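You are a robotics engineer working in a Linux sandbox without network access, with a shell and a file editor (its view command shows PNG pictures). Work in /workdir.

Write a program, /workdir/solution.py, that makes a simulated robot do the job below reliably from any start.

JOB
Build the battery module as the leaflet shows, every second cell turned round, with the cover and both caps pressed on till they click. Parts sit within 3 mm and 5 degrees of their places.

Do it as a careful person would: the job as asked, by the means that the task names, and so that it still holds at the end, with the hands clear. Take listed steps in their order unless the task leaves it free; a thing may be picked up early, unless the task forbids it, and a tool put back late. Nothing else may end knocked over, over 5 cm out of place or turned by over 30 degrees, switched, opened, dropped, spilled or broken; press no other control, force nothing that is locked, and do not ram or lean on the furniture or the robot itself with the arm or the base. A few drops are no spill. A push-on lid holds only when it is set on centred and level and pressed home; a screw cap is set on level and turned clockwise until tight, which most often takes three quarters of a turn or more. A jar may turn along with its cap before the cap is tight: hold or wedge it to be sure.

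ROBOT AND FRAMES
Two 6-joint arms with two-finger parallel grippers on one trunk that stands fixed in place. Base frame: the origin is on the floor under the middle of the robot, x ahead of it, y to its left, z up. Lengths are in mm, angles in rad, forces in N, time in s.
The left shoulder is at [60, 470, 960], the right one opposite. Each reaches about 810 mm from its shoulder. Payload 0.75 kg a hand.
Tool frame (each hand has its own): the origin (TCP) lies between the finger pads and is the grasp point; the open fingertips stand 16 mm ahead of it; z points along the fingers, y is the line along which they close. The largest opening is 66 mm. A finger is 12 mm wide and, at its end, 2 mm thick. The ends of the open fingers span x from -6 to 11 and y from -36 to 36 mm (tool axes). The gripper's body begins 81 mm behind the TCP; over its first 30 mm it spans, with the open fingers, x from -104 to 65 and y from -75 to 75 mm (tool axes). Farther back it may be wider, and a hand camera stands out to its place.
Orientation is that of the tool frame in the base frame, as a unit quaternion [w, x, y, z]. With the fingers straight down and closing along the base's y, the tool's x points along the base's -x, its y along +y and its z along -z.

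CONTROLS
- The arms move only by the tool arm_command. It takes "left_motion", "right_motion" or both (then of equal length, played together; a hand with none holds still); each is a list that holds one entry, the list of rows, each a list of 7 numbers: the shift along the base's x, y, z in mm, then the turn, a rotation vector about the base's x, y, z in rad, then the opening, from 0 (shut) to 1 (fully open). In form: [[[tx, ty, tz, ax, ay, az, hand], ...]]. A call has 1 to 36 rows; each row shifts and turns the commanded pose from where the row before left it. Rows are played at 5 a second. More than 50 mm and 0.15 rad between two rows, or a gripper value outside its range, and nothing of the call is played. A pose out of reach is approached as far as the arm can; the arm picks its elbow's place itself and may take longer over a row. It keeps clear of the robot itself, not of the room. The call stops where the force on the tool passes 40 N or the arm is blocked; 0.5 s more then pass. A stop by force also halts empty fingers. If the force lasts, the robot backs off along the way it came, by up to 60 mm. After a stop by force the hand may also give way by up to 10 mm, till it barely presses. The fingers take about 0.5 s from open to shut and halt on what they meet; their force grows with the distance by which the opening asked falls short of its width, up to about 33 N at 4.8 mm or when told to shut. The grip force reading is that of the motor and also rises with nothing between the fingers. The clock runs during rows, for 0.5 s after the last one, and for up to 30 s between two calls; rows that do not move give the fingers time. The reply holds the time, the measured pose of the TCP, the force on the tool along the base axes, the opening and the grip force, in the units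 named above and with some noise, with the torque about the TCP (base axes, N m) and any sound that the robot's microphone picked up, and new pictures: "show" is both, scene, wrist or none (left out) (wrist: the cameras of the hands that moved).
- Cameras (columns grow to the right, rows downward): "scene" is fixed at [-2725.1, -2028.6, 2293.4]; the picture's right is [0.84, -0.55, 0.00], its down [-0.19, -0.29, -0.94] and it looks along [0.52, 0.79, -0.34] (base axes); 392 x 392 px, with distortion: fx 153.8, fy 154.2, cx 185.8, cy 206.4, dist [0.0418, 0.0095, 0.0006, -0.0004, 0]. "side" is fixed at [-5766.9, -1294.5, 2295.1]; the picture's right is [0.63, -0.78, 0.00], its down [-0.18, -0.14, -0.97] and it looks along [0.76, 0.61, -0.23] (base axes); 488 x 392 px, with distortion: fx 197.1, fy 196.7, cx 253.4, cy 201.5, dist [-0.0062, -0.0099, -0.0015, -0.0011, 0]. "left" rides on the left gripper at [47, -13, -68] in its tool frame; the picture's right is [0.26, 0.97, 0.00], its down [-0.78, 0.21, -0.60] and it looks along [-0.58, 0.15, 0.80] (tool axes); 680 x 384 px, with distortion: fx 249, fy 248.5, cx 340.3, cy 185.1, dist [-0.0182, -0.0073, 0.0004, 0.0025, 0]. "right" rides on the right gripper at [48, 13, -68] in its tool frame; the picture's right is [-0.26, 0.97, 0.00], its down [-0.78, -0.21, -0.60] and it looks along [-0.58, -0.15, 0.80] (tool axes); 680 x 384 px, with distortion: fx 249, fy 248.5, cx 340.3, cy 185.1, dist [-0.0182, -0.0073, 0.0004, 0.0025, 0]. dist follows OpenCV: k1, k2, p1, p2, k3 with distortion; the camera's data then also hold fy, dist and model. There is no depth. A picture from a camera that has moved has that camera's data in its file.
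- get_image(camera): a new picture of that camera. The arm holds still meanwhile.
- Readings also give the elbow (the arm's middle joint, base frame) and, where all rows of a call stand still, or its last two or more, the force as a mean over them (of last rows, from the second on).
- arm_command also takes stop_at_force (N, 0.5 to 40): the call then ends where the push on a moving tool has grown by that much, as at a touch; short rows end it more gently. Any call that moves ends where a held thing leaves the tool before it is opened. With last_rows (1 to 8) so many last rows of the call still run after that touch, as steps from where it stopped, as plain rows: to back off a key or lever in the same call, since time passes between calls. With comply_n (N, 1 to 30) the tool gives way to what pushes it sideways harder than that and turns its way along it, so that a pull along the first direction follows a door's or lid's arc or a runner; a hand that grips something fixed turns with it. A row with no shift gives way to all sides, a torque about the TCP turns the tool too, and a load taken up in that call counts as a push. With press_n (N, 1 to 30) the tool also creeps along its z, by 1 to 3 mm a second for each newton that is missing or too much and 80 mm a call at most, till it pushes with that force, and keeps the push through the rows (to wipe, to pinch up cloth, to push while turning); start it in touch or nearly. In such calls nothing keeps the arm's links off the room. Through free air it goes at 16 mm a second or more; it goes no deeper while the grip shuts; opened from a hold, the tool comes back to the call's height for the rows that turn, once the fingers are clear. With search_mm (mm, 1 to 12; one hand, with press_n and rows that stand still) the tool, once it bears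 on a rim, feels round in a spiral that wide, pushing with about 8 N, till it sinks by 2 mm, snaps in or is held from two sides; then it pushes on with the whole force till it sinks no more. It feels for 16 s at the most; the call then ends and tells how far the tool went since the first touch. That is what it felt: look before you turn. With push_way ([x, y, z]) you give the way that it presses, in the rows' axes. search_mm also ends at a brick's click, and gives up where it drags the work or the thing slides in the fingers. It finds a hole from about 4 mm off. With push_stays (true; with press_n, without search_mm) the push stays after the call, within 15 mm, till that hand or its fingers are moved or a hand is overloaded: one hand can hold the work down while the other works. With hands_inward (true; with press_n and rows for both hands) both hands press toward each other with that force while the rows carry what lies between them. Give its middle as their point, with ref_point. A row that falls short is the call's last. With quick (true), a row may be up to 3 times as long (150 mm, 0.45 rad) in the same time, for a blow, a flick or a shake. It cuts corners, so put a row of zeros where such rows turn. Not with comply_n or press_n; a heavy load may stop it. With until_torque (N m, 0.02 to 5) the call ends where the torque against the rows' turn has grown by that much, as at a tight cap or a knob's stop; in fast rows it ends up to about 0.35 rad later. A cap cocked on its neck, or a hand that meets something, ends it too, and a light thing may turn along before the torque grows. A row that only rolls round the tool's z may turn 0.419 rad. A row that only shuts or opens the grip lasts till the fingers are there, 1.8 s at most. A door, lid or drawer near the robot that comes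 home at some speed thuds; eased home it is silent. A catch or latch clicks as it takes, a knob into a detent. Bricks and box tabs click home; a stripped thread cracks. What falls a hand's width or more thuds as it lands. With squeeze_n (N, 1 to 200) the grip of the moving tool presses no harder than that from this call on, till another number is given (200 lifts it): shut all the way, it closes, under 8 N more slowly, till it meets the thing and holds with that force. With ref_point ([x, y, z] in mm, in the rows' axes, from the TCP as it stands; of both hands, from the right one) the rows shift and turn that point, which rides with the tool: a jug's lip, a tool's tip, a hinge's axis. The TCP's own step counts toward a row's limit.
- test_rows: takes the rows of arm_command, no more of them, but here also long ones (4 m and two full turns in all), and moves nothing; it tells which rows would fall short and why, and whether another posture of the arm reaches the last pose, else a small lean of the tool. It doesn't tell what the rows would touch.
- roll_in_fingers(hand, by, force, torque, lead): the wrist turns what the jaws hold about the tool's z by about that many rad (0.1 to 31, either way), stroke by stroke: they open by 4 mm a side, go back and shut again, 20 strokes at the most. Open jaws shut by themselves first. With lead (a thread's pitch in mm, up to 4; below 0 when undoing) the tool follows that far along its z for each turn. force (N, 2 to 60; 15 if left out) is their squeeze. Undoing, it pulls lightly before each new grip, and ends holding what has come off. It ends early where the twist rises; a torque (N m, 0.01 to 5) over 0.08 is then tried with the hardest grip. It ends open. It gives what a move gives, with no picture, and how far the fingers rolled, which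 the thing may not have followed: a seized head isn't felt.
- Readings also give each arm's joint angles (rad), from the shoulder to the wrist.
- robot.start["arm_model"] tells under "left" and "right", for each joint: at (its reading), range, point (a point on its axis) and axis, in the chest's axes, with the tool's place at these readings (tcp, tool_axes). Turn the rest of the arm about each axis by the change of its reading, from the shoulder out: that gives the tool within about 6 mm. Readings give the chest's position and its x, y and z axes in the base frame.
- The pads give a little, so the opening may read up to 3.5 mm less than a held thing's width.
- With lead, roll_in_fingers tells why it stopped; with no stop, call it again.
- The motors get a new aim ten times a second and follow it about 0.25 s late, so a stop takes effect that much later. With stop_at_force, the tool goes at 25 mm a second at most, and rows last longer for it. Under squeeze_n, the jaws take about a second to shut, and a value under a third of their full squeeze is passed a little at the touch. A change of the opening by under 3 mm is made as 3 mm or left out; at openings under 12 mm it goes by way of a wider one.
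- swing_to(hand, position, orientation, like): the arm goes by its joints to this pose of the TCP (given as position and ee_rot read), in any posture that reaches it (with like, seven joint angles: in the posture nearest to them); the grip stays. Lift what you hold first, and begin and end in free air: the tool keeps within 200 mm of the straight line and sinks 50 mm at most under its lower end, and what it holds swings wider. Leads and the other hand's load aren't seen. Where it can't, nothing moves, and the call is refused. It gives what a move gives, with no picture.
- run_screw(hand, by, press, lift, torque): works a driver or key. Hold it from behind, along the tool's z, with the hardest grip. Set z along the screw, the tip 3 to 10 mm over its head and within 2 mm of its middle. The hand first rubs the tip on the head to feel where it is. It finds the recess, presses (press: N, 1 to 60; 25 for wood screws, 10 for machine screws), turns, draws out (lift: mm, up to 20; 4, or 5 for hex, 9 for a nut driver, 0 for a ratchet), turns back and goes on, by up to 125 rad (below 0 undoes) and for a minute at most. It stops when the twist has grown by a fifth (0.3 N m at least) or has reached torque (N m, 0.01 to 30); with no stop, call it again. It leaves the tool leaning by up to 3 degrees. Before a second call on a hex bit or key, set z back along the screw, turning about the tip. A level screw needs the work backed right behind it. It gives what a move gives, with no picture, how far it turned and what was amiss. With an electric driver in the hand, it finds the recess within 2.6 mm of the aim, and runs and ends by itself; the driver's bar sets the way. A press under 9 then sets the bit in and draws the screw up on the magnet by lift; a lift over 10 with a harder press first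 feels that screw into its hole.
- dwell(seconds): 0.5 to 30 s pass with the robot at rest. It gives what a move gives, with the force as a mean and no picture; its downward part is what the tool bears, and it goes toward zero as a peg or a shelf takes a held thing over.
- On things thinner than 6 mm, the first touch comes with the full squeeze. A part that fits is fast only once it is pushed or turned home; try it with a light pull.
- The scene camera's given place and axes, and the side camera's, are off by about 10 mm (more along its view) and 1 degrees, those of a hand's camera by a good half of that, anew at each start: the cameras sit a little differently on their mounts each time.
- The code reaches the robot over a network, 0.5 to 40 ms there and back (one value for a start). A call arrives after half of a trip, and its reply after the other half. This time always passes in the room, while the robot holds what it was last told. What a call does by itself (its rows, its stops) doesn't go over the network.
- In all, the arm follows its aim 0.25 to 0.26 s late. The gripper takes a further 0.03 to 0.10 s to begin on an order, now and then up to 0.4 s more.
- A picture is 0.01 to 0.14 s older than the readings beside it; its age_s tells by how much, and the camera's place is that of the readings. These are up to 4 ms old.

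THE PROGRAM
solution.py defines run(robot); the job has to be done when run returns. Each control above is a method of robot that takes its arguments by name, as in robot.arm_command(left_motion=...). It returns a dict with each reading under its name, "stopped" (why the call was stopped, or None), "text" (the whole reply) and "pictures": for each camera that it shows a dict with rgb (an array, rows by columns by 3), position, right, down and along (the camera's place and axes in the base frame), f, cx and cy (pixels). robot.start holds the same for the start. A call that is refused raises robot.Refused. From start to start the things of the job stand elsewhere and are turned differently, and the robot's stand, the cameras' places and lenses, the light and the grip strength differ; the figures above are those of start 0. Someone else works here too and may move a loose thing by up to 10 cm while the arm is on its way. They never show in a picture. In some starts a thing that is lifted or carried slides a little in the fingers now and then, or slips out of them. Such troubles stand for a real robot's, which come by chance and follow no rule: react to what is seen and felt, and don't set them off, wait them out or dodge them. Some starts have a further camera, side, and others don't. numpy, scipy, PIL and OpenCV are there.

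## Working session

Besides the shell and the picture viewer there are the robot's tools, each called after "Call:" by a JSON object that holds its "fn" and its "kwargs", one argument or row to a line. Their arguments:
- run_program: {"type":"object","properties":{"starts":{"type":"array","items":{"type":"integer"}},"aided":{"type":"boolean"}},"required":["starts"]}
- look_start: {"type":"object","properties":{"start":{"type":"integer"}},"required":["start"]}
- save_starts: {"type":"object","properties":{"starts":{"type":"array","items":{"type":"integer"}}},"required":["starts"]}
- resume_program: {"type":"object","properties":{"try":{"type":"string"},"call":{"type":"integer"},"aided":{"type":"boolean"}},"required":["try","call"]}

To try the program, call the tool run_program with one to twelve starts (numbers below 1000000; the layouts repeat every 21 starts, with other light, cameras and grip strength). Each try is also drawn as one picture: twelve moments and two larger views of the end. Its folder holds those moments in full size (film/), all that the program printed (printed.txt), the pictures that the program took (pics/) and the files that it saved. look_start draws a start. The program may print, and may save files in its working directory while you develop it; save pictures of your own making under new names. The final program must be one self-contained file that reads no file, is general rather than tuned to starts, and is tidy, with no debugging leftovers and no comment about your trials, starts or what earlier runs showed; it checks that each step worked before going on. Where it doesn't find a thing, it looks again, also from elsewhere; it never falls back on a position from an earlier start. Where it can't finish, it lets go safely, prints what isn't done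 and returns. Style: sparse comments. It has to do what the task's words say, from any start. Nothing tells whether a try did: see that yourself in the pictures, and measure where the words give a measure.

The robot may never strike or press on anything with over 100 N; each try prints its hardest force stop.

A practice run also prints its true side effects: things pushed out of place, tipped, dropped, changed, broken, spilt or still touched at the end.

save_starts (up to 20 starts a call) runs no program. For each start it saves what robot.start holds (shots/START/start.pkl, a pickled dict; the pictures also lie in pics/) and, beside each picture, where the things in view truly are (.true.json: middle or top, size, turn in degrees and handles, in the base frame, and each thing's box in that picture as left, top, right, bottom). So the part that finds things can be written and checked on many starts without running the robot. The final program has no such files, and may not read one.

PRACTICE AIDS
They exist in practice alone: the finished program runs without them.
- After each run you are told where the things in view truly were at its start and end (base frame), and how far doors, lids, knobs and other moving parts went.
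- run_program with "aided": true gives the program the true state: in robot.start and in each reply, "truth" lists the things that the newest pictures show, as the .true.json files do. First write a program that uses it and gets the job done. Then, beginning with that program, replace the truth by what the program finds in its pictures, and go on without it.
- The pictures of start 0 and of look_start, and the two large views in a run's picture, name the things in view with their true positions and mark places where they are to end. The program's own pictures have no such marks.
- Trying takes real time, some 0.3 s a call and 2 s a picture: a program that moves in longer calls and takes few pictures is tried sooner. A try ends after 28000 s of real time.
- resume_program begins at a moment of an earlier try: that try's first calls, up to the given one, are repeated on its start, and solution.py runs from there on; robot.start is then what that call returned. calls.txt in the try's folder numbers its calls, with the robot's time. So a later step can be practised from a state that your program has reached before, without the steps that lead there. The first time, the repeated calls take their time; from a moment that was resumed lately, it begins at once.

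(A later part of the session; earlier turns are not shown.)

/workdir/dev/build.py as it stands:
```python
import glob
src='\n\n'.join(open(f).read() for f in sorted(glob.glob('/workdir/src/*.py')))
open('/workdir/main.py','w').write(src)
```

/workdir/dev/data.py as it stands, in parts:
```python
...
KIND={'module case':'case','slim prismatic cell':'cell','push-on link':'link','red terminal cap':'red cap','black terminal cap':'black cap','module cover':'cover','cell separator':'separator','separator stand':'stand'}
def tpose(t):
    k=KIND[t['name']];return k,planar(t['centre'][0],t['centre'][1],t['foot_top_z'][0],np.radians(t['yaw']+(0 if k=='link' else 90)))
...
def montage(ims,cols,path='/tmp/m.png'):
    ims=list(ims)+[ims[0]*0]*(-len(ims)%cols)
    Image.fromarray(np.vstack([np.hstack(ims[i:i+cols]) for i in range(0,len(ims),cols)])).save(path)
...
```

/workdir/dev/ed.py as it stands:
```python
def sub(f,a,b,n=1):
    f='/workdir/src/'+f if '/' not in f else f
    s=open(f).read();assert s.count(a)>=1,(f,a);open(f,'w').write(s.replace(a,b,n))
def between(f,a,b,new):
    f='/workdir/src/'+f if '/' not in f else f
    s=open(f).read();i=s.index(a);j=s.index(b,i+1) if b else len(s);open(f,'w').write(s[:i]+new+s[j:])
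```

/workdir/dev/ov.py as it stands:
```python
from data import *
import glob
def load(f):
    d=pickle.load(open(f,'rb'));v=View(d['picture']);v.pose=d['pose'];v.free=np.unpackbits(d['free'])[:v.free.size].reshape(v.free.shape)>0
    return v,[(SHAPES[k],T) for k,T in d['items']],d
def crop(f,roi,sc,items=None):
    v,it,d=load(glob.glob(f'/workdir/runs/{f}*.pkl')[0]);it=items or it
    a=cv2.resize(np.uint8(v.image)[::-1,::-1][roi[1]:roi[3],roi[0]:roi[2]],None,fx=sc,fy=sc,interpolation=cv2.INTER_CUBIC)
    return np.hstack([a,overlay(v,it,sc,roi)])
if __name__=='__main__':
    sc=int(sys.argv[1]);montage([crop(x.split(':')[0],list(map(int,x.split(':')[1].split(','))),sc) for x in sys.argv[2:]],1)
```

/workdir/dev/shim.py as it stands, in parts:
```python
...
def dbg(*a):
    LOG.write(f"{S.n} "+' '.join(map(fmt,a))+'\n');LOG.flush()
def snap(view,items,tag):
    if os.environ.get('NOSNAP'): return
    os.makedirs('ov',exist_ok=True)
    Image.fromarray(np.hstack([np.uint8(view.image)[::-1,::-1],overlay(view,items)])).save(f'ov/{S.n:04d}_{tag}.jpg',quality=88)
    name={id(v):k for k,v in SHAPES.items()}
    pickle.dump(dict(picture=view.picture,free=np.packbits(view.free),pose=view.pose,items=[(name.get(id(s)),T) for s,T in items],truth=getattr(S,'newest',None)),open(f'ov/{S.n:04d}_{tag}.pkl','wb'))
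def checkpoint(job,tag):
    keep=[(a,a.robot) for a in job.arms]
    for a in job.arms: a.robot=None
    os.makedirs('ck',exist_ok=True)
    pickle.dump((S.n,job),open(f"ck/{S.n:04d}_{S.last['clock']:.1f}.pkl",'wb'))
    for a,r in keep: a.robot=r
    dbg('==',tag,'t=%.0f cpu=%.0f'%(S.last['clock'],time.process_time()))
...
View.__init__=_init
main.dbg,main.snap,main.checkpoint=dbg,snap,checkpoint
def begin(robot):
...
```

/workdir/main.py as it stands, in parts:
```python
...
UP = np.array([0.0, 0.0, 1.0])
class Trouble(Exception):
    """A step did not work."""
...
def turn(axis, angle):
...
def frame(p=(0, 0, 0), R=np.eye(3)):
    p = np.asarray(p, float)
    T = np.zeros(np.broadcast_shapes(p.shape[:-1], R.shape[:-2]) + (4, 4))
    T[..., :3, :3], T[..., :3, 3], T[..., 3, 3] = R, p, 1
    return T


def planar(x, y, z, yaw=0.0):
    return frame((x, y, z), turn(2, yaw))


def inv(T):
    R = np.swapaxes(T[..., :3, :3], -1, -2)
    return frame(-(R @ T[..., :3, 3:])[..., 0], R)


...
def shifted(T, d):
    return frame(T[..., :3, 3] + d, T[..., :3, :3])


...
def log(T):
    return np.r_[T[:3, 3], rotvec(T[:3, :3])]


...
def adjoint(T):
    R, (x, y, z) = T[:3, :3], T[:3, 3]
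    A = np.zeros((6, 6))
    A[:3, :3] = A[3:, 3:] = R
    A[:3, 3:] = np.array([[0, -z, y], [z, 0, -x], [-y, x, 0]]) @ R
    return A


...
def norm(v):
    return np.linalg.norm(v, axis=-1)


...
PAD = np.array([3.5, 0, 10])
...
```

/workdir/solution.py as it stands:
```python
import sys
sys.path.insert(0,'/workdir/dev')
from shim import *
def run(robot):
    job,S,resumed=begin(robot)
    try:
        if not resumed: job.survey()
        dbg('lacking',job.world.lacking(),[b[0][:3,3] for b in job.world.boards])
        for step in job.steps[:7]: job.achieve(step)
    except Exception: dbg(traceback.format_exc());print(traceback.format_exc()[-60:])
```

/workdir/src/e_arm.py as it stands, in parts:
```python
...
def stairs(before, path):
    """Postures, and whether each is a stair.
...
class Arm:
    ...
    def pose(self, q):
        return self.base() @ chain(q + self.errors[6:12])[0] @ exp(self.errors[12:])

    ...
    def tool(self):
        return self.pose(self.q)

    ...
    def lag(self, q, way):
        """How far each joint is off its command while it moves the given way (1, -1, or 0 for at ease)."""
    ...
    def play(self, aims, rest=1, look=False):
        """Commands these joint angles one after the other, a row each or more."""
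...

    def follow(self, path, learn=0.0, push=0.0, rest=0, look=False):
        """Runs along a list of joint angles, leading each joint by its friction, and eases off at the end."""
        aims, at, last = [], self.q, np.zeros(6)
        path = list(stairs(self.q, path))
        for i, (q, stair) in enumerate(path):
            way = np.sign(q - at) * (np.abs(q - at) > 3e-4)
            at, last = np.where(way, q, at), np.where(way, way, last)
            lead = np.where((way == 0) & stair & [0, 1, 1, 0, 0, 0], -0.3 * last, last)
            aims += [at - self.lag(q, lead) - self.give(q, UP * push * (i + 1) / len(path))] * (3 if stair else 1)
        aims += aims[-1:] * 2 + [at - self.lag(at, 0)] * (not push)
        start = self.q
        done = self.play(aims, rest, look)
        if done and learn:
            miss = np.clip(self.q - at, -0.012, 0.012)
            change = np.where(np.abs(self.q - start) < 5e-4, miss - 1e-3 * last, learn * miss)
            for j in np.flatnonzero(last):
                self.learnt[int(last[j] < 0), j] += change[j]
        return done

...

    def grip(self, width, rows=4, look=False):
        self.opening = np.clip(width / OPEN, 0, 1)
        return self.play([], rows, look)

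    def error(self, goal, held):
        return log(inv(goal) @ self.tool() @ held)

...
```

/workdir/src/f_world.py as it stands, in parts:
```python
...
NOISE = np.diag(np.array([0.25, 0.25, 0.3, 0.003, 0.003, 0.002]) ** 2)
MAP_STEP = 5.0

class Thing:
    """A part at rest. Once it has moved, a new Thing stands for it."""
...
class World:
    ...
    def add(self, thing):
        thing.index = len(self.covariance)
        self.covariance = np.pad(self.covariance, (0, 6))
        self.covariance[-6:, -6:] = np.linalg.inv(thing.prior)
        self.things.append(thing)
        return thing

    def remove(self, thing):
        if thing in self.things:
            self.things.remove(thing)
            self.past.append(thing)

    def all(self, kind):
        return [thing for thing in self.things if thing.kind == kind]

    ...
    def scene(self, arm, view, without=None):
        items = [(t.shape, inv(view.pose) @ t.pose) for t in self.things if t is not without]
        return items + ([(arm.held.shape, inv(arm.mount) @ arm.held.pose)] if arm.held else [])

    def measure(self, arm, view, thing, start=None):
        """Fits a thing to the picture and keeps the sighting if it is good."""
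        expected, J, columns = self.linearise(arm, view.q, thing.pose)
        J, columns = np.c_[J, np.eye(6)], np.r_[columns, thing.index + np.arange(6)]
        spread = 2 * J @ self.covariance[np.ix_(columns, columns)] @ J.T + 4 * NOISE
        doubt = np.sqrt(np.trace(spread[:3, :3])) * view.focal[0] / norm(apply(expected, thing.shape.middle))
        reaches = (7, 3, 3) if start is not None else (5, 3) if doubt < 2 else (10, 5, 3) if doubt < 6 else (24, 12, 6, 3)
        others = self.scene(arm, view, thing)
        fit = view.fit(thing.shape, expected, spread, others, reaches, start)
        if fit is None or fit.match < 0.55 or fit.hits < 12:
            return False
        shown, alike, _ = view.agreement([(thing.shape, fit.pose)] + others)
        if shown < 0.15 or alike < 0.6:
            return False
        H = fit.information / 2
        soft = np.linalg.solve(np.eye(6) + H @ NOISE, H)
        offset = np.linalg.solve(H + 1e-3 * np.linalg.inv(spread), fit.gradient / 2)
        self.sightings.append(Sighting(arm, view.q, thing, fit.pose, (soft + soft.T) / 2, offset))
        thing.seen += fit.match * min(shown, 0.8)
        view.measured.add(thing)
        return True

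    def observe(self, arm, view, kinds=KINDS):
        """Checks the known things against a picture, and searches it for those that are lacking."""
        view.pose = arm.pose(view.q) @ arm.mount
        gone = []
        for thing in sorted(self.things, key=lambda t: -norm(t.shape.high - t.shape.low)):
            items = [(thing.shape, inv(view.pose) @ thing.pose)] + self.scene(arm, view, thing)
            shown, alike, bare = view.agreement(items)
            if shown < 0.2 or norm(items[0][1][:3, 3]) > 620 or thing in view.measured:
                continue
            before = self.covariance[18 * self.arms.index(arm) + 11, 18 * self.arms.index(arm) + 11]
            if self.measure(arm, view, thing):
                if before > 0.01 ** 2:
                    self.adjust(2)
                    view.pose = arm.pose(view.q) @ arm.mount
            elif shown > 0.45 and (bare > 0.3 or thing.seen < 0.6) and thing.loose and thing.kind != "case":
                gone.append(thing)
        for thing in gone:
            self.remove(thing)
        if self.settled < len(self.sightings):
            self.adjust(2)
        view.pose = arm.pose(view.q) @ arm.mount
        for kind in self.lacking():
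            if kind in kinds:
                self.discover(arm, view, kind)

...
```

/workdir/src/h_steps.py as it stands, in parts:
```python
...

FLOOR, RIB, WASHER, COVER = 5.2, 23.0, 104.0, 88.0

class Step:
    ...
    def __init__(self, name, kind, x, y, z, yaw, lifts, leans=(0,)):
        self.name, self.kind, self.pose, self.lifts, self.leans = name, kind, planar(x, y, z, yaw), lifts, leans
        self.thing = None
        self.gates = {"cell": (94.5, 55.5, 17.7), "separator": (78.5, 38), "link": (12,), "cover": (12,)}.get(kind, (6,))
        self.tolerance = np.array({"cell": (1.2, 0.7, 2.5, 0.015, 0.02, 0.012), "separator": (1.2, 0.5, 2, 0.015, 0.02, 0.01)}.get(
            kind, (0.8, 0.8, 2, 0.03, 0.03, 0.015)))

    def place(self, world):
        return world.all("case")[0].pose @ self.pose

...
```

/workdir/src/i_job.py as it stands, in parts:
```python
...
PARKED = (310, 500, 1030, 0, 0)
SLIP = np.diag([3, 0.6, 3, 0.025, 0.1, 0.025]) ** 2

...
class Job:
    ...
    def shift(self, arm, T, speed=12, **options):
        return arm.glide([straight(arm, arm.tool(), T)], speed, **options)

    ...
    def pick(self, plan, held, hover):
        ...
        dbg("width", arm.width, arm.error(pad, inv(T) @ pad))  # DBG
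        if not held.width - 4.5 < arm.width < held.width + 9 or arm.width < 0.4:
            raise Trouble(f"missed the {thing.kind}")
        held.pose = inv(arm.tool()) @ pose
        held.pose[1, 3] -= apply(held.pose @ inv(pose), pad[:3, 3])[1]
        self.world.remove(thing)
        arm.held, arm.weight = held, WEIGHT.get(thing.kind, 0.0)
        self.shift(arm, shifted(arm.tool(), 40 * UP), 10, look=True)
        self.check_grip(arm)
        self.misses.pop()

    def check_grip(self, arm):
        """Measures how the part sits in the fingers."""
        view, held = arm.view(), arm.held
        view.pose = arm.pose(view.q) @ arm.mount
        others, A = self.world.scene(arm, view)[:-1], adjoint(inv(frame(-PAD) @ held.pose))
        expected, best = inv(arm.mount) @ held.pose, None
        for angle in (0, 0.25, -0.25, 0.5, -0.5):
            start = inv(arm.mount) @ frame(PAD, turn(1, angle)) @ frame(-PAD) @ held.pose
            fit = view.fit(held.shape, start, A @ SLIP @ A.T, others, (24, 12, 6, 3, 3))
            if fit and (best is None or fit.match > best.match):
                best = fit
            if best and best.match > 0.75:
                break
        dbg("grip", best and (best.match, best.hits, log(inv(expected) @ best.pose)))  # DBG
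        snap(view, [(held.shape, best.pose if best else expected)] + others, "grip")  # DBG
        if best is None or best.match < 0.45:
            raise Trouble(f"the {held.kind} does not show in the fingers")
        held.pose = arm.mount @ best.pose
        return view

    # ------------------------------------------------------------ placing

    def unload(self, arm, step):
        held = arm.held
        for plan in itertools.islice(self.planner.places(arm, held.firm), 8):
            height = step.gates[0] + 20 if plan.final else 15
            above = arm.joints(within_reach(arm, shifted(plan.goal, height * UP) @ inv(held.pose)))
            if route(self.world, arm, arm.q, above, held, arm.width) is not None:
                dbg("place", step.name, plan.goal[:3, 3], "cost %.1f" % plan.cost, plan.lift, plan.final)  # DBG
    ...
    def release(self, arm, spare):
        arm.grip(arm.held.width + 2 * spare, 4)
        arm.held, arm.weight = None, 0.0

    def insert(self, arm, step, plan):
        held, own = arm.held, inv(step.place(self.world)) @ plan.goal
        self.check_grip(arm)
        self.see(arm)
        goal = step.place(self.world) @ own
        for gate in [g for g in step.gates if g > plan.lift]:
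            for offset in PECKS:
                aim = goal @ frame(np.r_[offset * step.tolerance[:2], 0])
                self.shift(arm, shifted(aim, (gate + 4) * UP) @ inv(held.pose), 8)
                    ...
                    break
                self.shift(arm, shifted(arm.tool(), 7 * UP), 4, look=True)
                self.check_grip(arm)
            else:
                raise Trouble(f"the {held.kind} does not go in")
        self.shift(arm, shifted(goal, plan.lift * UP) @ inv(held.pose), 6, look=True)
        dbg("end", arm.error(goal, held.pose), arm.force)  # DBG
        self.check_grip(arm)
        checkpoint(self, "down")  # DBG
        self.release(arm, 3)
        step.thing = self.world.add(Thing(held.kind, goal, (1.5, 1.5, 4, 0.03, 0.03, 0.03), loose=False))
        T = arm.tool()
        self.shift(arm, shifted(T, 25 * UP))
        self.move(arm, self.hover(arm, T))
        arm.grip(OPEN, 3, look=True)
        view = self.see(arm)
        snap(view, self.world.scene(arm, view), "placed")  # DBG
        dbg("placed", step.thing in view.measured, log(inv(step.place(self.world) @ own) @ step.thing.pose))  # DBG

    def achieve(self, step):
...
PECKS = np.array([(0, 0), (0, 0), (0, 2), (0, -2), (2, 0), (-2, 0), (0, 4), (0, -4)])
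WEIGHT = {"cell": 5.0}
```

```bash
cd /workdir; cat runs/016_start8/log.txt | cut -c1-170
```

```text
184 lacking ['black cap'] [array([ 748.9, -100. ,  740. ])]
184 == cell 1 t=484 cpu=1
184 == cell 3 t=484 cpu=1
184 == cell 2 t=484 cpu=1
184 == cell 4 t=484 cpu=1
184 == separator 1 t=484 cpu=1
184 pick separator 1 right (566.7 -260.3 746.1) cost 1.8 0 0 8 30 True tilt 50 3
191 at pick [1.1 -0.7 -0.7 | -0.7 -0.7 0.0]
192 width 2.00 [1.5 -0.4 -0.8 | -0.7 -0.9 -0.1]
193 grip 0.88 122 [-0.2 -0.9 1.1 | -0.6 -0.1 -0.1]
193 == separator 1 t=504 cpu=1
193 place separator 1 (505.2 -30.8 771.0) cost 0.3 8 True
194 == above t=511 cpu=2
194 grip 0.76 104 [1.3 -0.3 -0.1 | -0.3 -0.6 -0.4]
198 gate 78.50 True [1.0 -0.2 80.0 | 0.3 -0.6 -0.3] 0.98 0.71 1.09 -0.79 0.98 1.38 (1.1 1.8 -2.5)
199   -> 69.50 [0.2 -1.2 70.0 | 0.1 -0.5 -0.5] (0.3 -0.3 -3.4)
202 gate 38 True [0.7 -0.4 41.8 | -0.1 -0.5 -0.6] 0.98 0.75 1.15 -0.84 0.92 1.48 (-1.1 -4.3 -1.7)
203   -> 29 [2.3 0.6 26.2 | -0.1 -0.9 -1.0] (-0.7 -2.8 -3.2)
204 end [2.1 -0.2 6.4 | 0.1 -0.3 -0.3] (0.3 0.4 -2.7)
204 grip 0.65 57 [3.7 -1.0 0.9 | -0.4 -0.8 -0.6]
204 == down t=529 cpu=3
208 placed False [0.5 0.4 -0.0 | -0.0 -0.0 -0.1]
208 == separator 1 t=537 cpu=4
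208 == separator 2 t=537 cpu=4
208 pick separator 2 right (560.0 -319.3 746.0) cost 1.3 0 0 8 30 True tilt 30 3
214 at pick [1.3 1.0 -0.2 | 0.2 0.0 -0.1]
215 width 2.00 [1.6 0.2 -0.1 | 0.0 0.0 -0.2]
216 grip 0.99 89 [2.3 -0.3 2.6 | -0.4 -0.8 0.6]
216 == separator 2 t=562 cpu=5
216 place separator 2 (505.2 -63.3 771.0) cost 0.8 8 True
218 == above t=573 cpu=5
218 grip 0.96 87 [-0.9 -0.6 -1.1 | -0.3 0.6 -0.1]
220 gate 78.50 True [-0.1 0.3 80.4 | 0.1 -0.2 -0.1] 0.87 0.70 0.97 -0.37 1.16 -2.11 (-8.1 -10.4 -5.0)
221   -> 69.50 [-5.5 -2.2 78.3 | -0.2 1.2 -0.2] (0.3 0.6 3.5)
222 grip 1.00 87 [2.1 0.0 0.2 | 0.0 -1.3 -0.3]
223 gate 78.50 True [-0.1 -0.5 81.9 | 0.0 0.1 -0.3] 0.88 0.69 1.00 -0.40 1.13 -2.09 (-7.6 -9.1 -4.9)
224   -> 69.50 [0.2 -0.2 66.2 | 0.2 -0.1 -0.5] (0.4 0.9 -1.3)
229 gate 38 True [-0.6 -0.3 40.8 | 0.1 -0.2 -0.0] 0.88 0.72 1.08 -0.42 1.03 -2.04 (3.0 3.1 -0.2)
230   -> 29 [1.0 0.5 25.0 | 0.6 -0.3 -0.4] (-0.2 -0.2 -2.4)
231 end [1.1 0.3 5.1 | 0.2 -0.0 -0.1] (2.9 2.1 -1.3)
231 grip 0.99 46 [1.0 -1.6 0.2 | -1.2 -0.8 0.2]
231 == down t=599 cpu=6
235 placed False [0.2 0.1 -0.0 | -0.0 -0.0 -0.0]
235 == separator 2 t=605 cpu=7
235 == separator 3 t=605 cpu=7
235 pick separator 3 right (552.8 -378.3 746.0) cost 0.7 0 0 8 30 True tilt 25 3
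241 at pick [0.7 -0.3 1.0 | -0.4 0.3 -0.1]
242 width 2.00 [0.8 -0.3 1.1 | -0.3 0.3 -0.1]
243 grip 1.00 97 [2.4 -0.8 2.1 | -0.6 -0.7 0.5]
243 == separator 3 t=622 cpu=7
243 place separator 3 (505.0 -96.1 771.0) cost 0.3 4 True
244 == above t=629 cpu=8
244 grip 0.94 87 [0.5 -0.1 1.1 | -0.2 -0.2 0.2]
246 gate 78.50 True [0.4 -0.3 80.1 | 0.3 -0.1 -0.2] 0.81 0.63 1.08 -0.30 1.14 -2.17 (-6.6 -6.1 -3.1)
247   -> 69.50 [-0.1 0.1 67.0 | 0.6 -0.2 -0.3] (-7.3 -7.1 -5.4)
252 gate 38 True [-0.6 -0.1 41.7 | 0.1 -0.3 -0.0] 0.81 0.66 1.16 -0.31 1.04 -2.14 (-5.1 -5.3 -3.0)
253   -> 29 [1.4 -2.7 33.9 | 0.0 -0.4 0.2] (-3.6 0.1 2.3)
254 grip 0.77 71 [-6.9 -2.9 -1.8 | -2.1 5.2 -1.0]
265 gate 38 False [0.1 -0.7 42.8 | -0.5 -1.6 -0.3] 0.78 0.73 0.98 -0.21 1.21 -2.26 (-7.4 -6.9 -4.4)
266   -> 29 [-0.9 -0.8 30.4 | -0.3 -1.5 -0.5] (8.3 7.7 0.0)
267 end [-2.3 -0.6 6.9 | -0.3 0.1 -0.4] (0.1 -1.4 -3.6)
267 grip 0.98 63 [7.3 0.1 2.5 | 0.2 -5.6 0.6]
267 == down t=669 cpu=8
271 placed False [0.0 0.1 -0.0 | 0.0 -0.0 -0.0]
271 == separator 3 t=675 cpu=9
```

```bash
cd /workdir; python3 - <<'EOF'
import sys;sys.path.insert(0,'/workdir/dev')
from ed import *
sub('h_steps.py','FLOOR, RIB, WASHER, COVER = 5.2, 23.0,','FLOOR, RIB, WASHER, COVER = 5.2, 25.0,')
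sub('h_steps.py','"separator": (78.5, 38)','"separator": (76.5, 36)')
sub('e_arm.py','learn=0.0, push=0.0, rest=0','learn=0.0, rest=0')
sub('e_arm.py','''        path = list(stairs(self.q, path))
        for i, (q, stair) in enumerate(path):''','''        for q, stair in stairs(self.q, path):''')
sub('e_arm.py',''' - self.give(q, UP * push * (i + 1) / len(path))]''',']')
sub('e_arm.py',''' * (not push)''','')
sub('e_arm.py','''    def grip(self''','''    def lean(self, force):
        """Bears down with this force on what the hand touches; 0 eases off."""
        give = self.give(self.q, force * UP)
        aim = self.q - self.lag(self.q, -np.clip(give / 0.004, -1, 1)) - give
        return self.play(np.linspace(self.aim, aim, 5)[1:], 3)

    def grip(self''')
sub('f_world.py','if shown < 0.15 or alike < 0.6:','if shown < 0.15 * thing.loose or alike < 0.6:')
sub('f_world.py','if shown < 0.2 or norm','if shown < (0.2 if thing.loose else 0.02) or norm')
sub('i_job.py','''        checkpoint(self, "down")  # DBG
''','''        checkpoint(self, "down")  # DBG
        if step.kind not in ("cell", "separator"):
            self.shift(arm, shifted(arm.tool(), -3 * UP), 3)
            dbg("touch", arm.error(goal, held.pose), arm.force)  # DBG
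            for force in (4, 8, 14, 20, 27, 12, 0):
                arm.lean(force)
                dbg("lean", force, arm.error(goal, held.pose), arm.force)  # DBG
''')
sub('/workdir/solution.py','job.steps[:7]','job.steps[7:10]')
EOF
python3 dev/build.py
```

```text
(no output)
```

Call:
{"fn": "resume_program", "kwargs": {
  "try": "016_start8",
  "call": 271,
  "aided": true
}}

```text
start 8: the program ran to its end; ended at 886 s after 91 calls; force stops 7, the hardest at 46 N; side effects: none; picture: runs/017_start8/film.png
truly, at the start (base frame, mm): slim prismatic cell middle [412.0, -11.0, 795.0], turned -15.0 degrees; slim prismatic cell middle [575.0, 108.0, 795.0], turned 70.0 degrees; slim prismatic cell middle [629.0, 236.0, 795.0], turned -98.0 degrees; slim prismatic cell middle [627.0, 345.0, 795.0], turned -74.0 degrees; cell separator middle [570.0, -245.0, 792.0], turned -96.0 degrees; push-on link middle [322.0, -140.0, 748.0], turned -84.0 degrees; cell separator middle [564.0, -305.0, 792.0], turned -96.0 degrees; push-on link middle [534.0, -512.0, 748.0], turned -28.0 degrees; cell separator middle [557.0, -365.0, 792.0], turned -96.0 degrees; push-on link middle [378.0, -391.0, 748.0], turned -12.0 degrees; module cover middle [709.0, -492.0, 765.0], turned 171.0 degrees; black terminal cap middle [440.0, 466.0, 751.0], turned 141.0 degrees; red terminal cap middle [401.0, 245.0, 751.0], turned 134.0 degrees; module case middle [505.0, -50.0, 798.0], turned -90.0 degrees; separator stand middle [564.0, -305.0, 755.0], turned -96.0 degrees
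truly, at the end (base frame, mm): slim prismatic cell middle [504.0, -67.0, 808.0], turned -90.0 degrees; slim prismatic cell middle [504.0, -101.0, 808.0], turned 90.0 degrees; slim prismatic cell middle [504.0, -35.0, 808.0], turned 90.0 degrees; slim prismatic cell middle [504.0, -1.0, 808.0], turned -90.0 degrees; cell separator middle [504.0, -18.0, 819.0], turned -90.0 degrees; push-on link middle [474.0, -51.0, 860.0], turned 88.0 degrees; cell separator middle [504.0, -51.0, 819.0], turned -90.0 degrees; push-on link middle [534.0, -84.0, 860.0], turned 90.0 degrees; cell separator middle [505.0, -84.0, 819.0], turned -90.0 degrees; push-on link middle [534.0, -18.0, 860.0], turned 91.0 degrees; module cover middle [709.0, -492.0, 765.0], turned 171.0 degrees; black terminal cap middle [440.0, 466.0, 751.0], turned 141.0 degrees; red terminal cap middle [401.0, 245.0, 751.0], turned 134.0 degrees; module case middle [504.0, -51.0, 798.0], turned -90.0 degrees; separator stand middle [564.0, -303.0, 755.0], turned -96.0 degrees; leaflet middle [839.0, -92.0, 873.0], turned -85.0 degrees
```

```bash
cd /workdir; cat runs/017_start8/log.txt | cut -c1-200
```

```text
271 lacking [] [array([ 748.9, -100. ,  740. ])]
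271 == link 1-2 t=675 cpu=0
271 pick link 1-2 right (373.3 -402.2 740.0) cost 2.3 0 0 8 30 True tilt 45 16.20
278 at pick [0.8 -1.1 -0.5 | -0.2 -0.4 -0.2]
279 width 14.80 [0.8 -1.3 -0.5 | -0.2 -0.3 -0.2]
280 grip 0.80 45 [0.1 -0.1 -1.7 | -1.1 -0.1 0.1]
280 == link 1-2 t=698 cpu=5
280 place link 1-2 (536.0 -30.5 852.0) cost 0.9 7 True
281 == above t=706 cpu=5
281 grip 0.76 40 [0.7 2.7 -6.4 | 1.3 -0.4 -1.4]
283 gate 12 True [-0.6 0.3 16.6 | -0.6 0.2 0.1] 0.92 0.82 1.01 -0.68 0.91 -1.86 (-9.4 -11.5 -2.8)
284   -> 5 [1.3 1.0 2.1 | -0.8 -0.1 0.1] (-4.1 -4.7 -2.6)
285 end [-0.5 0.5 8.9 | -0.2 0.1 0.0] (-9.3 -10.4 -2.5)
285 grip 0.75 34 [0.3 0.7 1.9 | 7.6 0.1 -2.8]
285 == down t=714 cpu=6
286 touch [1.5 1.5 4.1 | 7.2 -0.3 -2.9] (-5.2 -7.0 -4.2)
287 lean 4 [5.4 0.3 -5.6 | 5.2 0.1 -4.2] (-2.5 -9.7 4.2)
288 lean 8 [5.3 -1.4 -6.6 | 3.1 1.5 -5.0] (2.9 -3.1 12.4)
289 lean 14 [5.4 -3.4 -6.6 | -0.1 4.1 -6.6] (10.1 0.1 18.0)
290 lean 20 [4.7 -8.2 -8.7 | -4.4 7.2 -8.1] (19.2 9.0 23.9)
291   # arm_command stopped in row 2 (right hand): the force on the tool passed its limit at 46 N (the reading stopped in row 2 (right hand): the force on the tool passed its limit at 46 N (the readin
291 lean 27 [4.6 -7.5 -6.8 | -4.7 7.6 -8.1] (0.4 -0.7 0.0)
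292   # arm_command stopped in row 5 (right hand): the force on the tool passed its limit at 40 N (the reading stopped in row 5 (right hand): the force on the tool passed its limit at 40 N (the readin
292 lean 12 [4.9 -8.3 -4.7 | -6.0 8.8 -8.3] (-11.2 -13.0 -1.8)
293 lean 0 [3.8 -7.7 -5.0 | -5.8 9.0 -7.9] (11.1 14.2 -3.1)
299 placed True [1.9 -2.3 0.8 | 2.8 -1.4 0.1]
299 == link 1-2 t=737 cpu=7
299 == link 3-4 t=737 cpu=7
299 pick link 3-4 right (528.6 -525.1 740.0) cost 1.3 0 0 8 30 True tilt 30 16.20
305 at pick [-0.6 -0.4 0.4 | -0.5 0.1 -0.1]
306 width 14.80 [-0.9 -0.3 0.4 | -0.4 0.2 0.0]
307 grip 1.00 50 [-0.3 -0.4 0.5 | -0.1 0.2 -0.1]
307 == link 3-4 t=759 cpu=10
307 place link 3-4 (535.6 -96.0 852.0) cost 0.7 7 True
308 == above t=766 cpu=11
308 grip 0.74 29 [-0.7 -0.2 -1.9 | -0.1 0.6 0.4]
312 gate 12 True [0.8 0.3 16.9 | 0.1 0.3 0.1] 0.78 0.71 1.13 -0.37 0.96 -2.13 (2.9 3.5 -1.8)
313   -> 5 [1.1 -1.8 1.7 | -0.2 0.1 0.4] (-5.9 -4.1 -4.4)
314 end [-0.2 -1.0 4.5 | -0.3 -0.2 0.1] (10.2 11.1 0.2)
314 grip 0.88 44 [1.0 0.2 2.9 | 0.4 -1.4 0.0]
314 == down t=778 cpu=12
315 touch [2.2 -2.0 1.8 | 0.1 -1.8 0.1] (-2.3 -3.3 -3.7)
316 lean 4 [2.3 -2.4 1.1 | -0.3 -1.3 -0.2] (14.2 12.3 11.5)
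317 lean 8 [1.8 -3.5 0.7 | -1.0 -0.4 -0.5] (15.2 11.0 15.1)
318   # arm_command stopped in row 7 (right hand): the force on the tool passed its limit at 40 N (the reading stopped in row 7 (right hand): the force on the tool passed its limit at 40 N (the readin
318 lean 14 [1.9 -4.6 1.0 | -2.5 1.4 -1.3] (27.0 18.1 20.0)
319   # arm_command stopped in row 7 (right hand): the force on the tool passed its limit at 40 N (the reading stopped in row 7 (right hand): the force on the tool passed its limit at 40 N (the readin
319 lean 20 [1.5 -9.3 -1.6 | -5.2 3.9 -2.3] (27.9 15.4 15.1)
320   # arm_command stopped in row 5 (right hand): the force on the tool passed its limit at 40 N (the reading stopped in row 5 (right hand): the force on the tool passed its limit at 40 N (the readin
320 lean 27 [0.8 -12.8 -1.1 | -6.9 5.4 -2.7] (-12.0 -11.3 -2.2)
321 lean 12 [1.0 -14.2 -2.6 | -7.4 5.8 -2.4] (23.5 18.4 12.5)
322 lean 0 [0.5 -12.5 -1.4 | -6.9 5.9 -2.3] (5.8 6.3 -3.6)
328 placed True [2.0 -1.4 3.1 | 0.8 -1.1 -0.7]
328 == link 3-4 t=800 cpu=13
328 == link 2-3 t=800 cpu=13
328 pick link 2-3 right (321.9 -149.6 740.0) cost 1.1 0 0 8 30 True tilt 25 18.20
336 at pick [0.7 -0.1 -0.1 | 0.0 -0.4 0.0]
337 width 16.80 [0.7 -0.1 -0.1 | 0.0 -0.4 0.0]
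338 grip 0.63 78 [-1.4 0.3 0.2 | -0.4 0.3 -0.2]
338 == link 2-3 t=834 cpu=19
338 place link 2-3 (476.4 -62.1 852.0) cost 0.5 7 True
340 == above t=850 cpu=20
340 grip 0.58 73 [0.7 -0.4 0.6 | -0.5 -0.4 0.6]
346 gate 12 True [-0.4 0.7 16.2 | 0.3 -1.1 0.3] 0.66 0.70 1.13 0.43 1.04 -1.02 (10.3 7.6 0.6)
347   -> 5 [0.4 -1.1 4.9 | 0.1 -1.3 0.5] (-9.5 -6.6 -2.9)
348 end [0.9 -1.0 4.6 | -0.0 -0.3 0.2] (0.0 0.3 -2.9)
348 grip 0.78 88 [0.1 -0.4 0.0 | -0.8 0.0 0.8]
348 == down t=864 cpu=21
349 touch [1.1 -2.1 1.4 | -0.8 -0.3 1.0] (-1.0 -0.3 -2.9)
350 lean 4 [2.7 -2.0 0.9 | -0.3 -1.1 1.3] (3.0 4.4 9.1)
351 lean 8 [4.3 -2.4 0.9 | 0.7 -2.4 1.9] (14.9 14.6 14.8)
352 lean 14 [5.2 -3.2 0.6 | 2.6 -4.4 3.2] (18.0 21.6 18.4)
353   # arm_command stopped in row 4 (right hand): the force on the tool passed its limit at 40 N (the reading stopped in row 4 (right hand): the force on the tool passed its limit at 40 N (the readin
353 lean 20 [5.2 -3.1 1.6 | 3.6 -5.3 3.7] (-9.9 -6.8 -3.8)
354   # arm_command stopped in row 5 (right hand): the force on the tool passed its limit at 40 N (the reading stopped in row 5 (right hand): the force on the tool passed its limit at 40 N (the readin
354 lean 27 [6.0 -3.3 1.5 | 5.7 -7.3 5.1] (-0.4 -0.1 -1.4)
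355 lean 12 [6.6 -3.2 0.8 | 6.5 -8.2 5.5] (20.3 22.1 11.1)
356 lean 0 [6.0 -2.7 1.6 | 6.6 -8.0 5.3] (4.2 4.7 -3.9)
362 placed True [1.0 -1.6 1.2 | 1.2 1.6 -1.3]
362 == link 2-3 t=886 cpu=22
```

```bash
cd /workdir/dev; python3 - <<'EOF'
from ov import *
montage([crop('017_start8/ov/'+n,(270,170,440,320),2) for n in ('0280','0281','0285','0307','0308','0314','0338','0340','0348','0362')],2)
EOF
```

```text
(no output)
```

View /tmp/m.png

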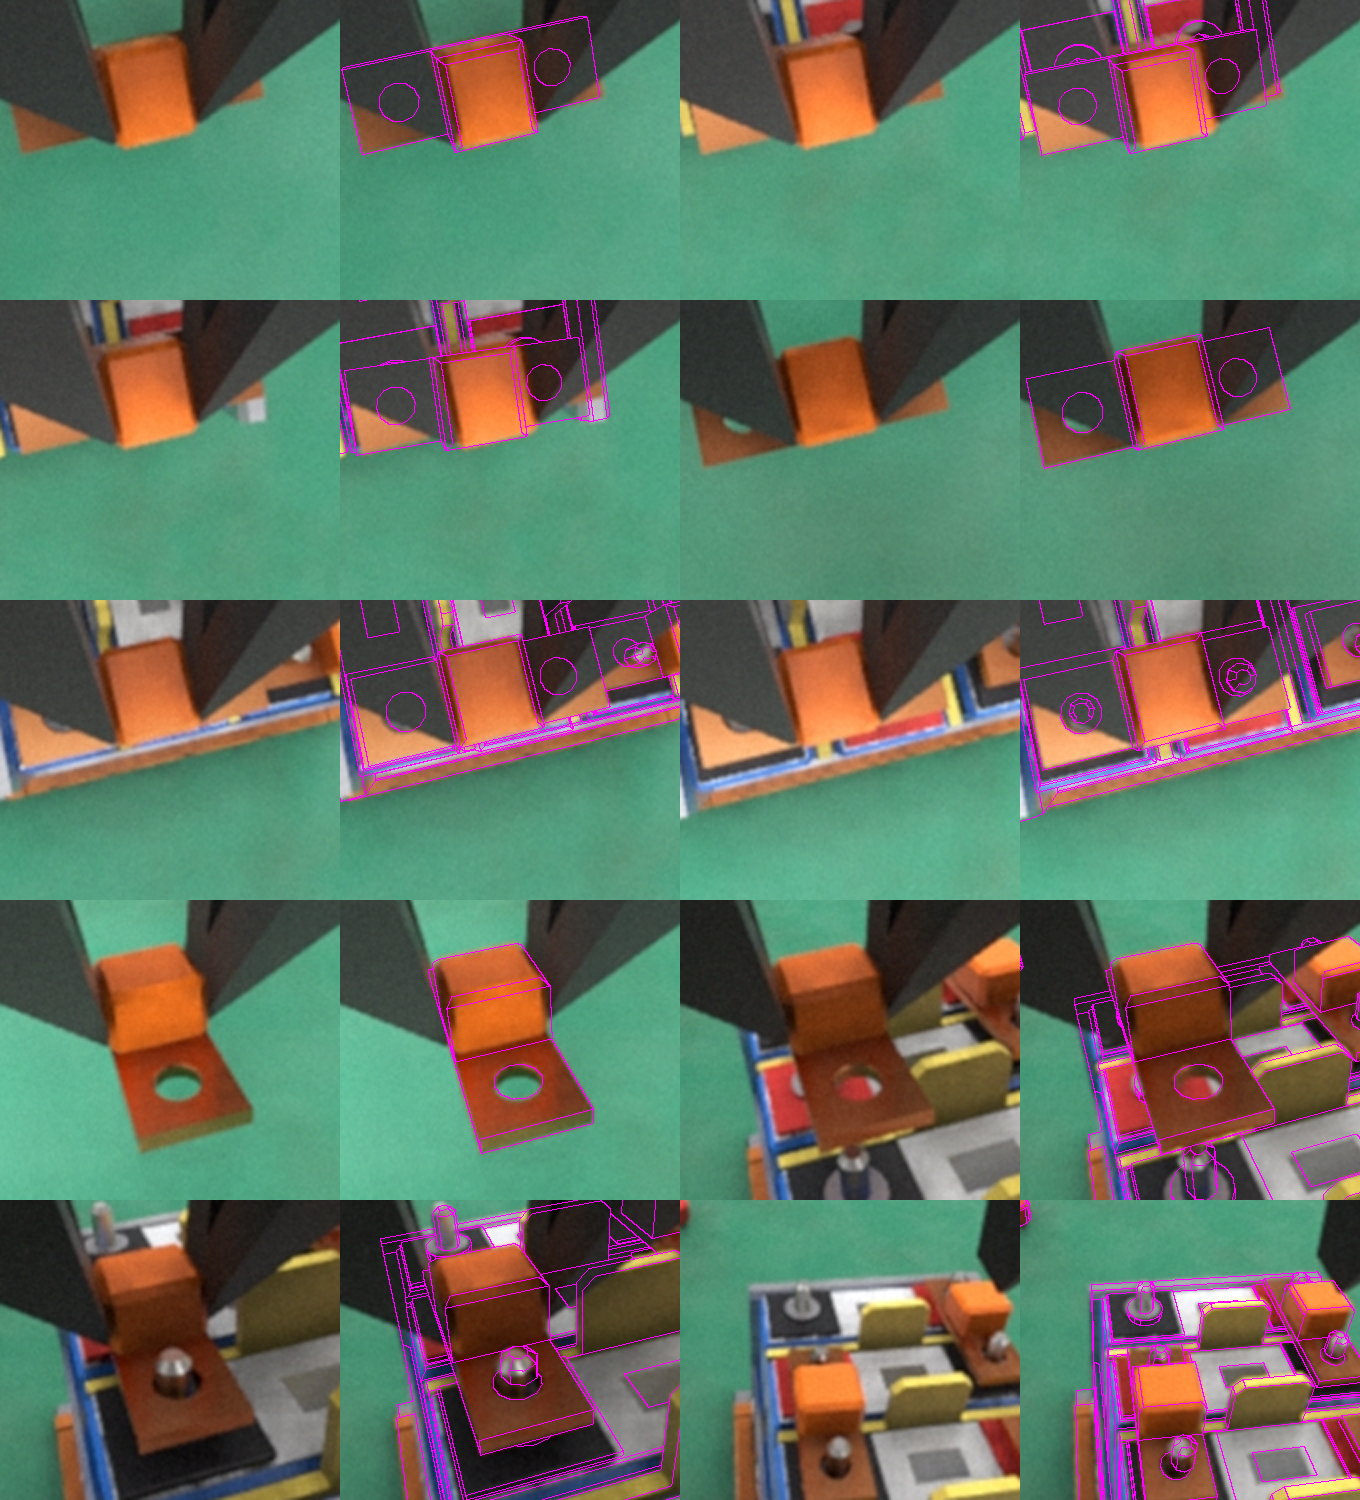

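```bash
cd /workdir; python3 - <<'EOF'
import sys;sys.path.insert(0,'/workdir/dev')
from ed import *
between('e_arm.py','    def lean(','    def grip(','''    def lean(self, q, force):
        """Bears down with this force on what the hand touches in the posture q."""
        return self.play(np.linspace(self.aim, q - self.lag(q, 0) - self.give(q, force * UP), 5)[1:], 4)

''')
between('i_job.py','    def check_grip','    # ------------------------------------------------------------ placing','''    def check_grip(self, arm, firm=0.25):
        """Measures how the part sits in the fingers. Only a clearly better fit counts as a slip."""
        view, held = arm.view(), arm.held
        view.pose = arm.pose(view.q) @ arm.mount
        others, A = self.world.scene(arm, view)[:-1], adjoint(inv(frame(-PAD) @ held.pose))
        expected = inv(arm.mount) @ held.pose
        best = view.fit(held.shape, expected, A @ SEATED @ A.T * firm ** 2, others, (10, 5, 3) if firm > 0.5 else (3,))
        bar = 1.2 * best.match + 0.05 if best else 0
        for angle in (0, 0.25, -0.25, 0.5, -0.5):
            if bar < 0.92:
                start = inv(arm.mount) @ frame(PAD, turn(1, angle)) @ frame(-PAD) @ held.pose
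                fit = view.fit(held.shape, start, A @ SLIPPED @ A.T, others, (24, 12, 6, 3, 3))
                if fit and fit.match > bar:
                    dbg("slip?", best and best.match, fit.match)  # DBG
                    best, bar = fit, fit.match + 0.02
        dbg("grip", best and (best.match, best.hits, log(inv(expected) @ best.pose)))  # DBG
        snap(view, [(held.shape, best.pose if best else expected)] + others, "grip")  # DBG
        if best is None or best.match < 0.4:
            raise Trouble(f"the {held.kind} does not show in the fingers")
        held.pose = arm.mount @ best.pose
        return view

''')
sub('i_job.py','SLIP = np.diag([3, 0.6, 3, 0.025, 0.1, 0.025]) ** 2','''SEATED = np.diag([0.8, 0.5, 0.8, 0.015, 0.03, 0.015]) ** 2
SLIPPED = np.diag([3, 0.5, 3, 0.02, 0.1, 0.02]) ** 2''')
sub('i_job.py','''        self.check_grip(arm)
        self.misses.pop()''','''        self.check_grip(arm, 1)
        self.misses.pop()''')
between('i_job.py','''        if step.kind not in ("cell", "separator"):''','        self.release(arm, 3)','''        if step.kind in PRESSED:
            self.shift(arm, shifted(arm.tool(), -3 * UP), 3)
            dbg("touch", arm.error(goal, held.pose), arm.force)  # DBG
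            q = arm.q
            for force in (4, 8, 12, 16, 20, 24, 28, 0):
                arm.lean(q, force)
                dbg("lean", force, arm.error(goal, held.pose), arm.force)  # DBG
''')
sub('i_job.py','WEIGHT = {','PRESSED = ("cover", "red cap", "black cap")\nWEIGHT = {')
sub('i_job.py','''        step.thing = self.world.add(''','''        self.loosen()
        step.thing = self.world.add(''')
sub('i_job.py','''    def insert(self''','''    def loosen(self):
        """Allows for the module having given a little."""
        self.world.renew(self.world.all("case")[0])
        for step in self.steps:
            step.thing = step.thing and self.world.renew(step.thing)

    def insert(self''')
sub('f_world.py','''    def all(self''','''    def renew(self, thing):
        self.remove(thing)
        own = slice(thing.index, thing.index + 6)
        fresh = Thing(thing.kind, thing.pose, loose=thing.loose)
        fresh.prior, fresh.seen = np.linalg.inv(self.covariance[own, own] + PLAY), thing.seen
        return self.add(fresh)

    def all(self''')
sub('f_world.py','MAP_STEP = 5.0','PLAY = np.diag(np.array([0.5, 0.5, 0.1, 0.001, 0.001, 0.005]) ** 2)\nMAP_STEP = 5.0')
sub('i_job.py','''        dbg("placed", step.thing in view.measured, log(inv(step.place(self.world) @ own) @ step.thing.pose))  # DBG
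''','''        dbg("placed", step.thing in view.measured, log(inv(step.place(self.world) @ own) @ step.thing.pose), true(step))  # DBG
''')
sub('h_steps.py','104.0, 88.0','104.0, 90.0')
sub('/workdir/dev/shim.py','main.dbg,main.snap,main.checkpoint=dbg,snap,checkpoint','''def true(step):
    """true pose of the step's part relative to its place"""
    tr=[tpose(t) for t in getattr(S,'newest',None) or [] if t['name'] in KIND]
    case=[T for k,T in tr if k=='case'];mine=[T for k,T in tr if k==step.kind]
    if not case or not mine: return '-'
    G=planar(*case[0][:3,3])@step.pose;T=min(mine,key=lambda T:norm((T-G)[:3,3]))
    return 'true',(T-G)[:3,3]
main.dbg,main.snap,main.checkpoint,main.true=dbg,snap,checkpoint,true''')
sub('/workdir/solution.py','job.steps[7:10]','job.steps[7:]')
EOF
python3 dev/build.py
```

```text
(no output)
```

Call:
{"fn": "resume_program", "kwargs": {
  "try": "016_start8",
  "call": 271,
  "aided": true
}}

```text
start 8: the program ran to its end; ended at 800 s after 47 calls; force stops 0; side effects: pm link1 is still touched; picture: runs/018_start8/film.png
truly, at the start (base frame, mm): slim prismatic cell middle [412.0, -11.0, 795.0], turned -15.0 degrees; slim prismatic cell middle [575.0, 108.0, 795.0], turned 70.0 degrees; slim prismatic cell middle [629.0, 236.0, 795.0], turned -98.0 degrees; slim prismatic cell middle [627.0, 345.0, 795.0], turned -74.0 degrees; cell separator middle [570.0, -245.0, 792.0], turned -96.0 degrees; push-on link middle [322.0, -140.0, 748.0], turned -84.0 degrees; cell separator middle [564.0, -305.0, 792.0], turned -96.0 degrees; push-on link middle [534.0, -512.0, 748.0], turned -28.0 degrees; cell separator middle [557.0, -365.0, 792.0], turned -96.0 degrees; push-on link middle [378.0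, -391.0, 748.0], turned -12.0 degrees; module cover middle [709.0, -492.0, 765.0], turned 171.0 degrees; black terminal cap middle [440.0, 466.0, 751.0], turned 141.0 degrees; red terminal cap middle [401.0, 245.0, 751.0], turned 134.0 degrees; module case middle [505.0, -50.0, 798.0], turned -90.0 degrees; separator stand middle [564.0, -305.0, 755.0], turned -96.0 degrees
truly, at the end (base frame, mm): slim prismatic cell middle [506.0, -66.0, 808.0], turned -90.0 degrees; slim prismatic cell middle [505.0, -100.0, 808.0], turned 90.0 degrees; slim prismatic cell middle [504.0, -34.0, 808.0], turned 90.0 degrees; slim prismatic cell middle [505.0, -1.0, 808.0], turned -90.0 degrees; push-on link middle [322.0, -138.0, 788.0], turned -84.0 degrees; cell separator middle [505.0, -50.0, 819.0], turned -90.0 degrees; push-on link middle [536.0, -84.0, 860.0], turned 90.0 degrees; cell separator middle [505.0, -84.0, 819.0], turned -90.0 degrees; push-on link middle [534.0, -17.0, 860.0], turned 89.0 degrees; module cover middle [709.0, -492.0, 765.0], turned 171.0 degrees; black terminal cap middle [440.0, 466.0, 751.0], turned 141.0 degrees; red terminal cap middle [401.0, 245.0, 751.0], turned 134.0 degrees; module case middle [505.0, -50.0, 798.0], turned -90.0 degrees; separator stand middle [564.0, -303.0, 755.0], turned -96.0 degrees
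ngers")
main.Trouble: the link does not show in the fingers
```

```bash
cd /workdir; cat runs/018_start8/log.txt | cut -c1-200
```

```text
271 lacking [] [array([ 748.9, -100. ,  740. ])]
271 == link 1-2 t=675 cpu=0
271 pick link 1-2 right (373.3 -402.2 740.0) cost 2.3 0 0 8 30 True tilt 45 16.20
277 at pick [0.8 -0.6 1.2 | -0.1 0.1 -0.1]
278 width 14.80 [0.6 -1.0 1.3 | -0.1 0.1 0.1]
279 grip 0.76 41 [-0.1 -0.5 -0.6 | -0.8 0.1 -0.1]
279 == link 1-2 t=697 cpu=5
279 place link 1-2 (536.1 -30.4 852.0) cost 0.8 7 True
280 == above t=705 cpu=5
280 slip? 0.56 0.74
280 grip 0.74 36 [0.7 1.0 -4.8 | -4.2 -1.0 1.0]
283 gate 12 True [-0.3 0.3 16.0 | -0.6 -0.1 0.2] 0.94 0.82 1.07 -0.83 0.89 -1.68 (-1.1 0.7 -1.2)
284   -> 5 [0.6 0.2 3.7 | -0.9 -0.5 0.1] (-6.8 -9.2 -2.8)
285 end [-0.6 2.0 11.7 | 0.2 0.3 -0.2] (3.6 6.7 0.2)
285 grip 0.72 35 [0.0 0.0 -0.0 | 0.1 -0.0 0.0]
285 == down t=716 cpu=7
289 placed True [0.4 -0.8 0.4 | 0.9 -1.0 -0.7] true (-1.0 0.0 0.0)
289 == link 1-2 t=723 cpu=8
289 == link 3-4 t=723 cpu=8
289 pick link 3-4 right (528.3 -525.2 740.0) cost 1.3 0 0 8 30 True tilt 30 16.20
294 at pick [0.9 0.4 -0.4 | 0.1 -0.1 -0.1]
295 width 14.80 [0.8 0.3 -0.2 | 0.1 -0.0 -0.1]
296 grip 0.98 43 [-0.0 -0.4 0.1 | -0.0 0.1 -0.0]
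296 == link 3-4 t=745 cpu=11
296 place link 3-4 (535.2 -96.3 852.0) cost 0.7 7 True
297 == above t=753 cpu=12
297 grip 0.76 28 [-0.0 0.1 0.0 | 0.1 0.0 0.0]
301 gate 12 True [0.2 0.6 15.9 | -0.3 -0.3 0.2] 0.78 0.72 1.12 -0.37 0.96 -2.13 (-4.0 -4.0 -3.3)
302   -> 5 [-1.0 1.8 11.6 | 0.4 -0.6 0.6] (-1.8 -1.2 1.7)
303 grip 1.00 39 [0.1 0.0 -0.0 | 0.1 -0.0 -0.0]
305 gate 12 True [-0.3 -0.4 15.3 | -0.2 -0.1 0.3] 0.78 0.72 1.13 -0.37 0.95 -2.13 (-0.8 -1.3 -3.1)
306   -> 5 [0.6 -0.4 4.1 | -0.3 -0.3 0.1] (-4.7 -4.9 -2.7)
307 end [-1.3 -0.2 8.5 | 0.3 -0.1 0.2] (5.9 5.5 -1.1)
307 grip 0.89 38 [0.0 0.0 0.0 | 0.0 -0.0 0.0]
307 == down t=770 cpu=13
311 placed True [0.5 0.2 7.2 | 1.2 -1.8 -0.5] true (1.0 -1.0 0.0)
311 == link 3-4 t=777 cpu=14
311 == link 2-3 t=777 cpu=14
311 pick link 2-3 right (321.1 -149.9 740.0) cost 0.9 0 0 8 30 True tilt 25 18.20
316 at pick [0.9 1.2 0.9 | 0.0 0.0 -0.2]
317 width 16.80 [1.0 0.8 1.1 | 0.1 -0.0 -0.1]
318 grip 0.36 50 [0.7 -0.0 0.0 | -0.0 0.6 -0.0]
318 Traceback (most recent call last):
  File "solution.py", line 9, in run
    for step in job.steps[7:]: job.achieve(step)
                               ~~~~~~~~~~~^^^^^^
  File "/workdir/main.py", line 1594, in achieve
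    self.fetch(step)
    ~~~~~~~~~~^^^^^^
  File "/workdir/main.py", line 1447, in fetch
    return self.pick(plan, Held(step.kind, inv(pose), width, G.cost[plan.grasp] < SHAKY), hover)
           ~~~~~~~~~^^^^^^^^^^^^^^^^^^^^^^^^^^^^^^^^^^^^^^^^^^^^^^^^^^^^^^^^^^^^^^^^^^^^^^^^^^^^
  File "/workdir/main.py", line 1484, in pick
    self.check_grip(arm, 1)
    ~~~~~~~~~~~~~~~^^^^^^^^
  File "/workdir/main.py", line 1505, in check_grip
    raise Trouble(f"the {held.kind} does not show in the fingers")
main.Trouble: the link does not show in the fingers
```

```bash
cd /workdir/dev; python3 - <<'EOF'
from ov import *
montage([crop('018_start8/ov/'+n,r,4) for n,r in (('0280',(270,170,440,270)),('0318',(270,200,440,320)),('0311',(270,220,440,340)))],1)
EOF
```

```text
(no output)
```

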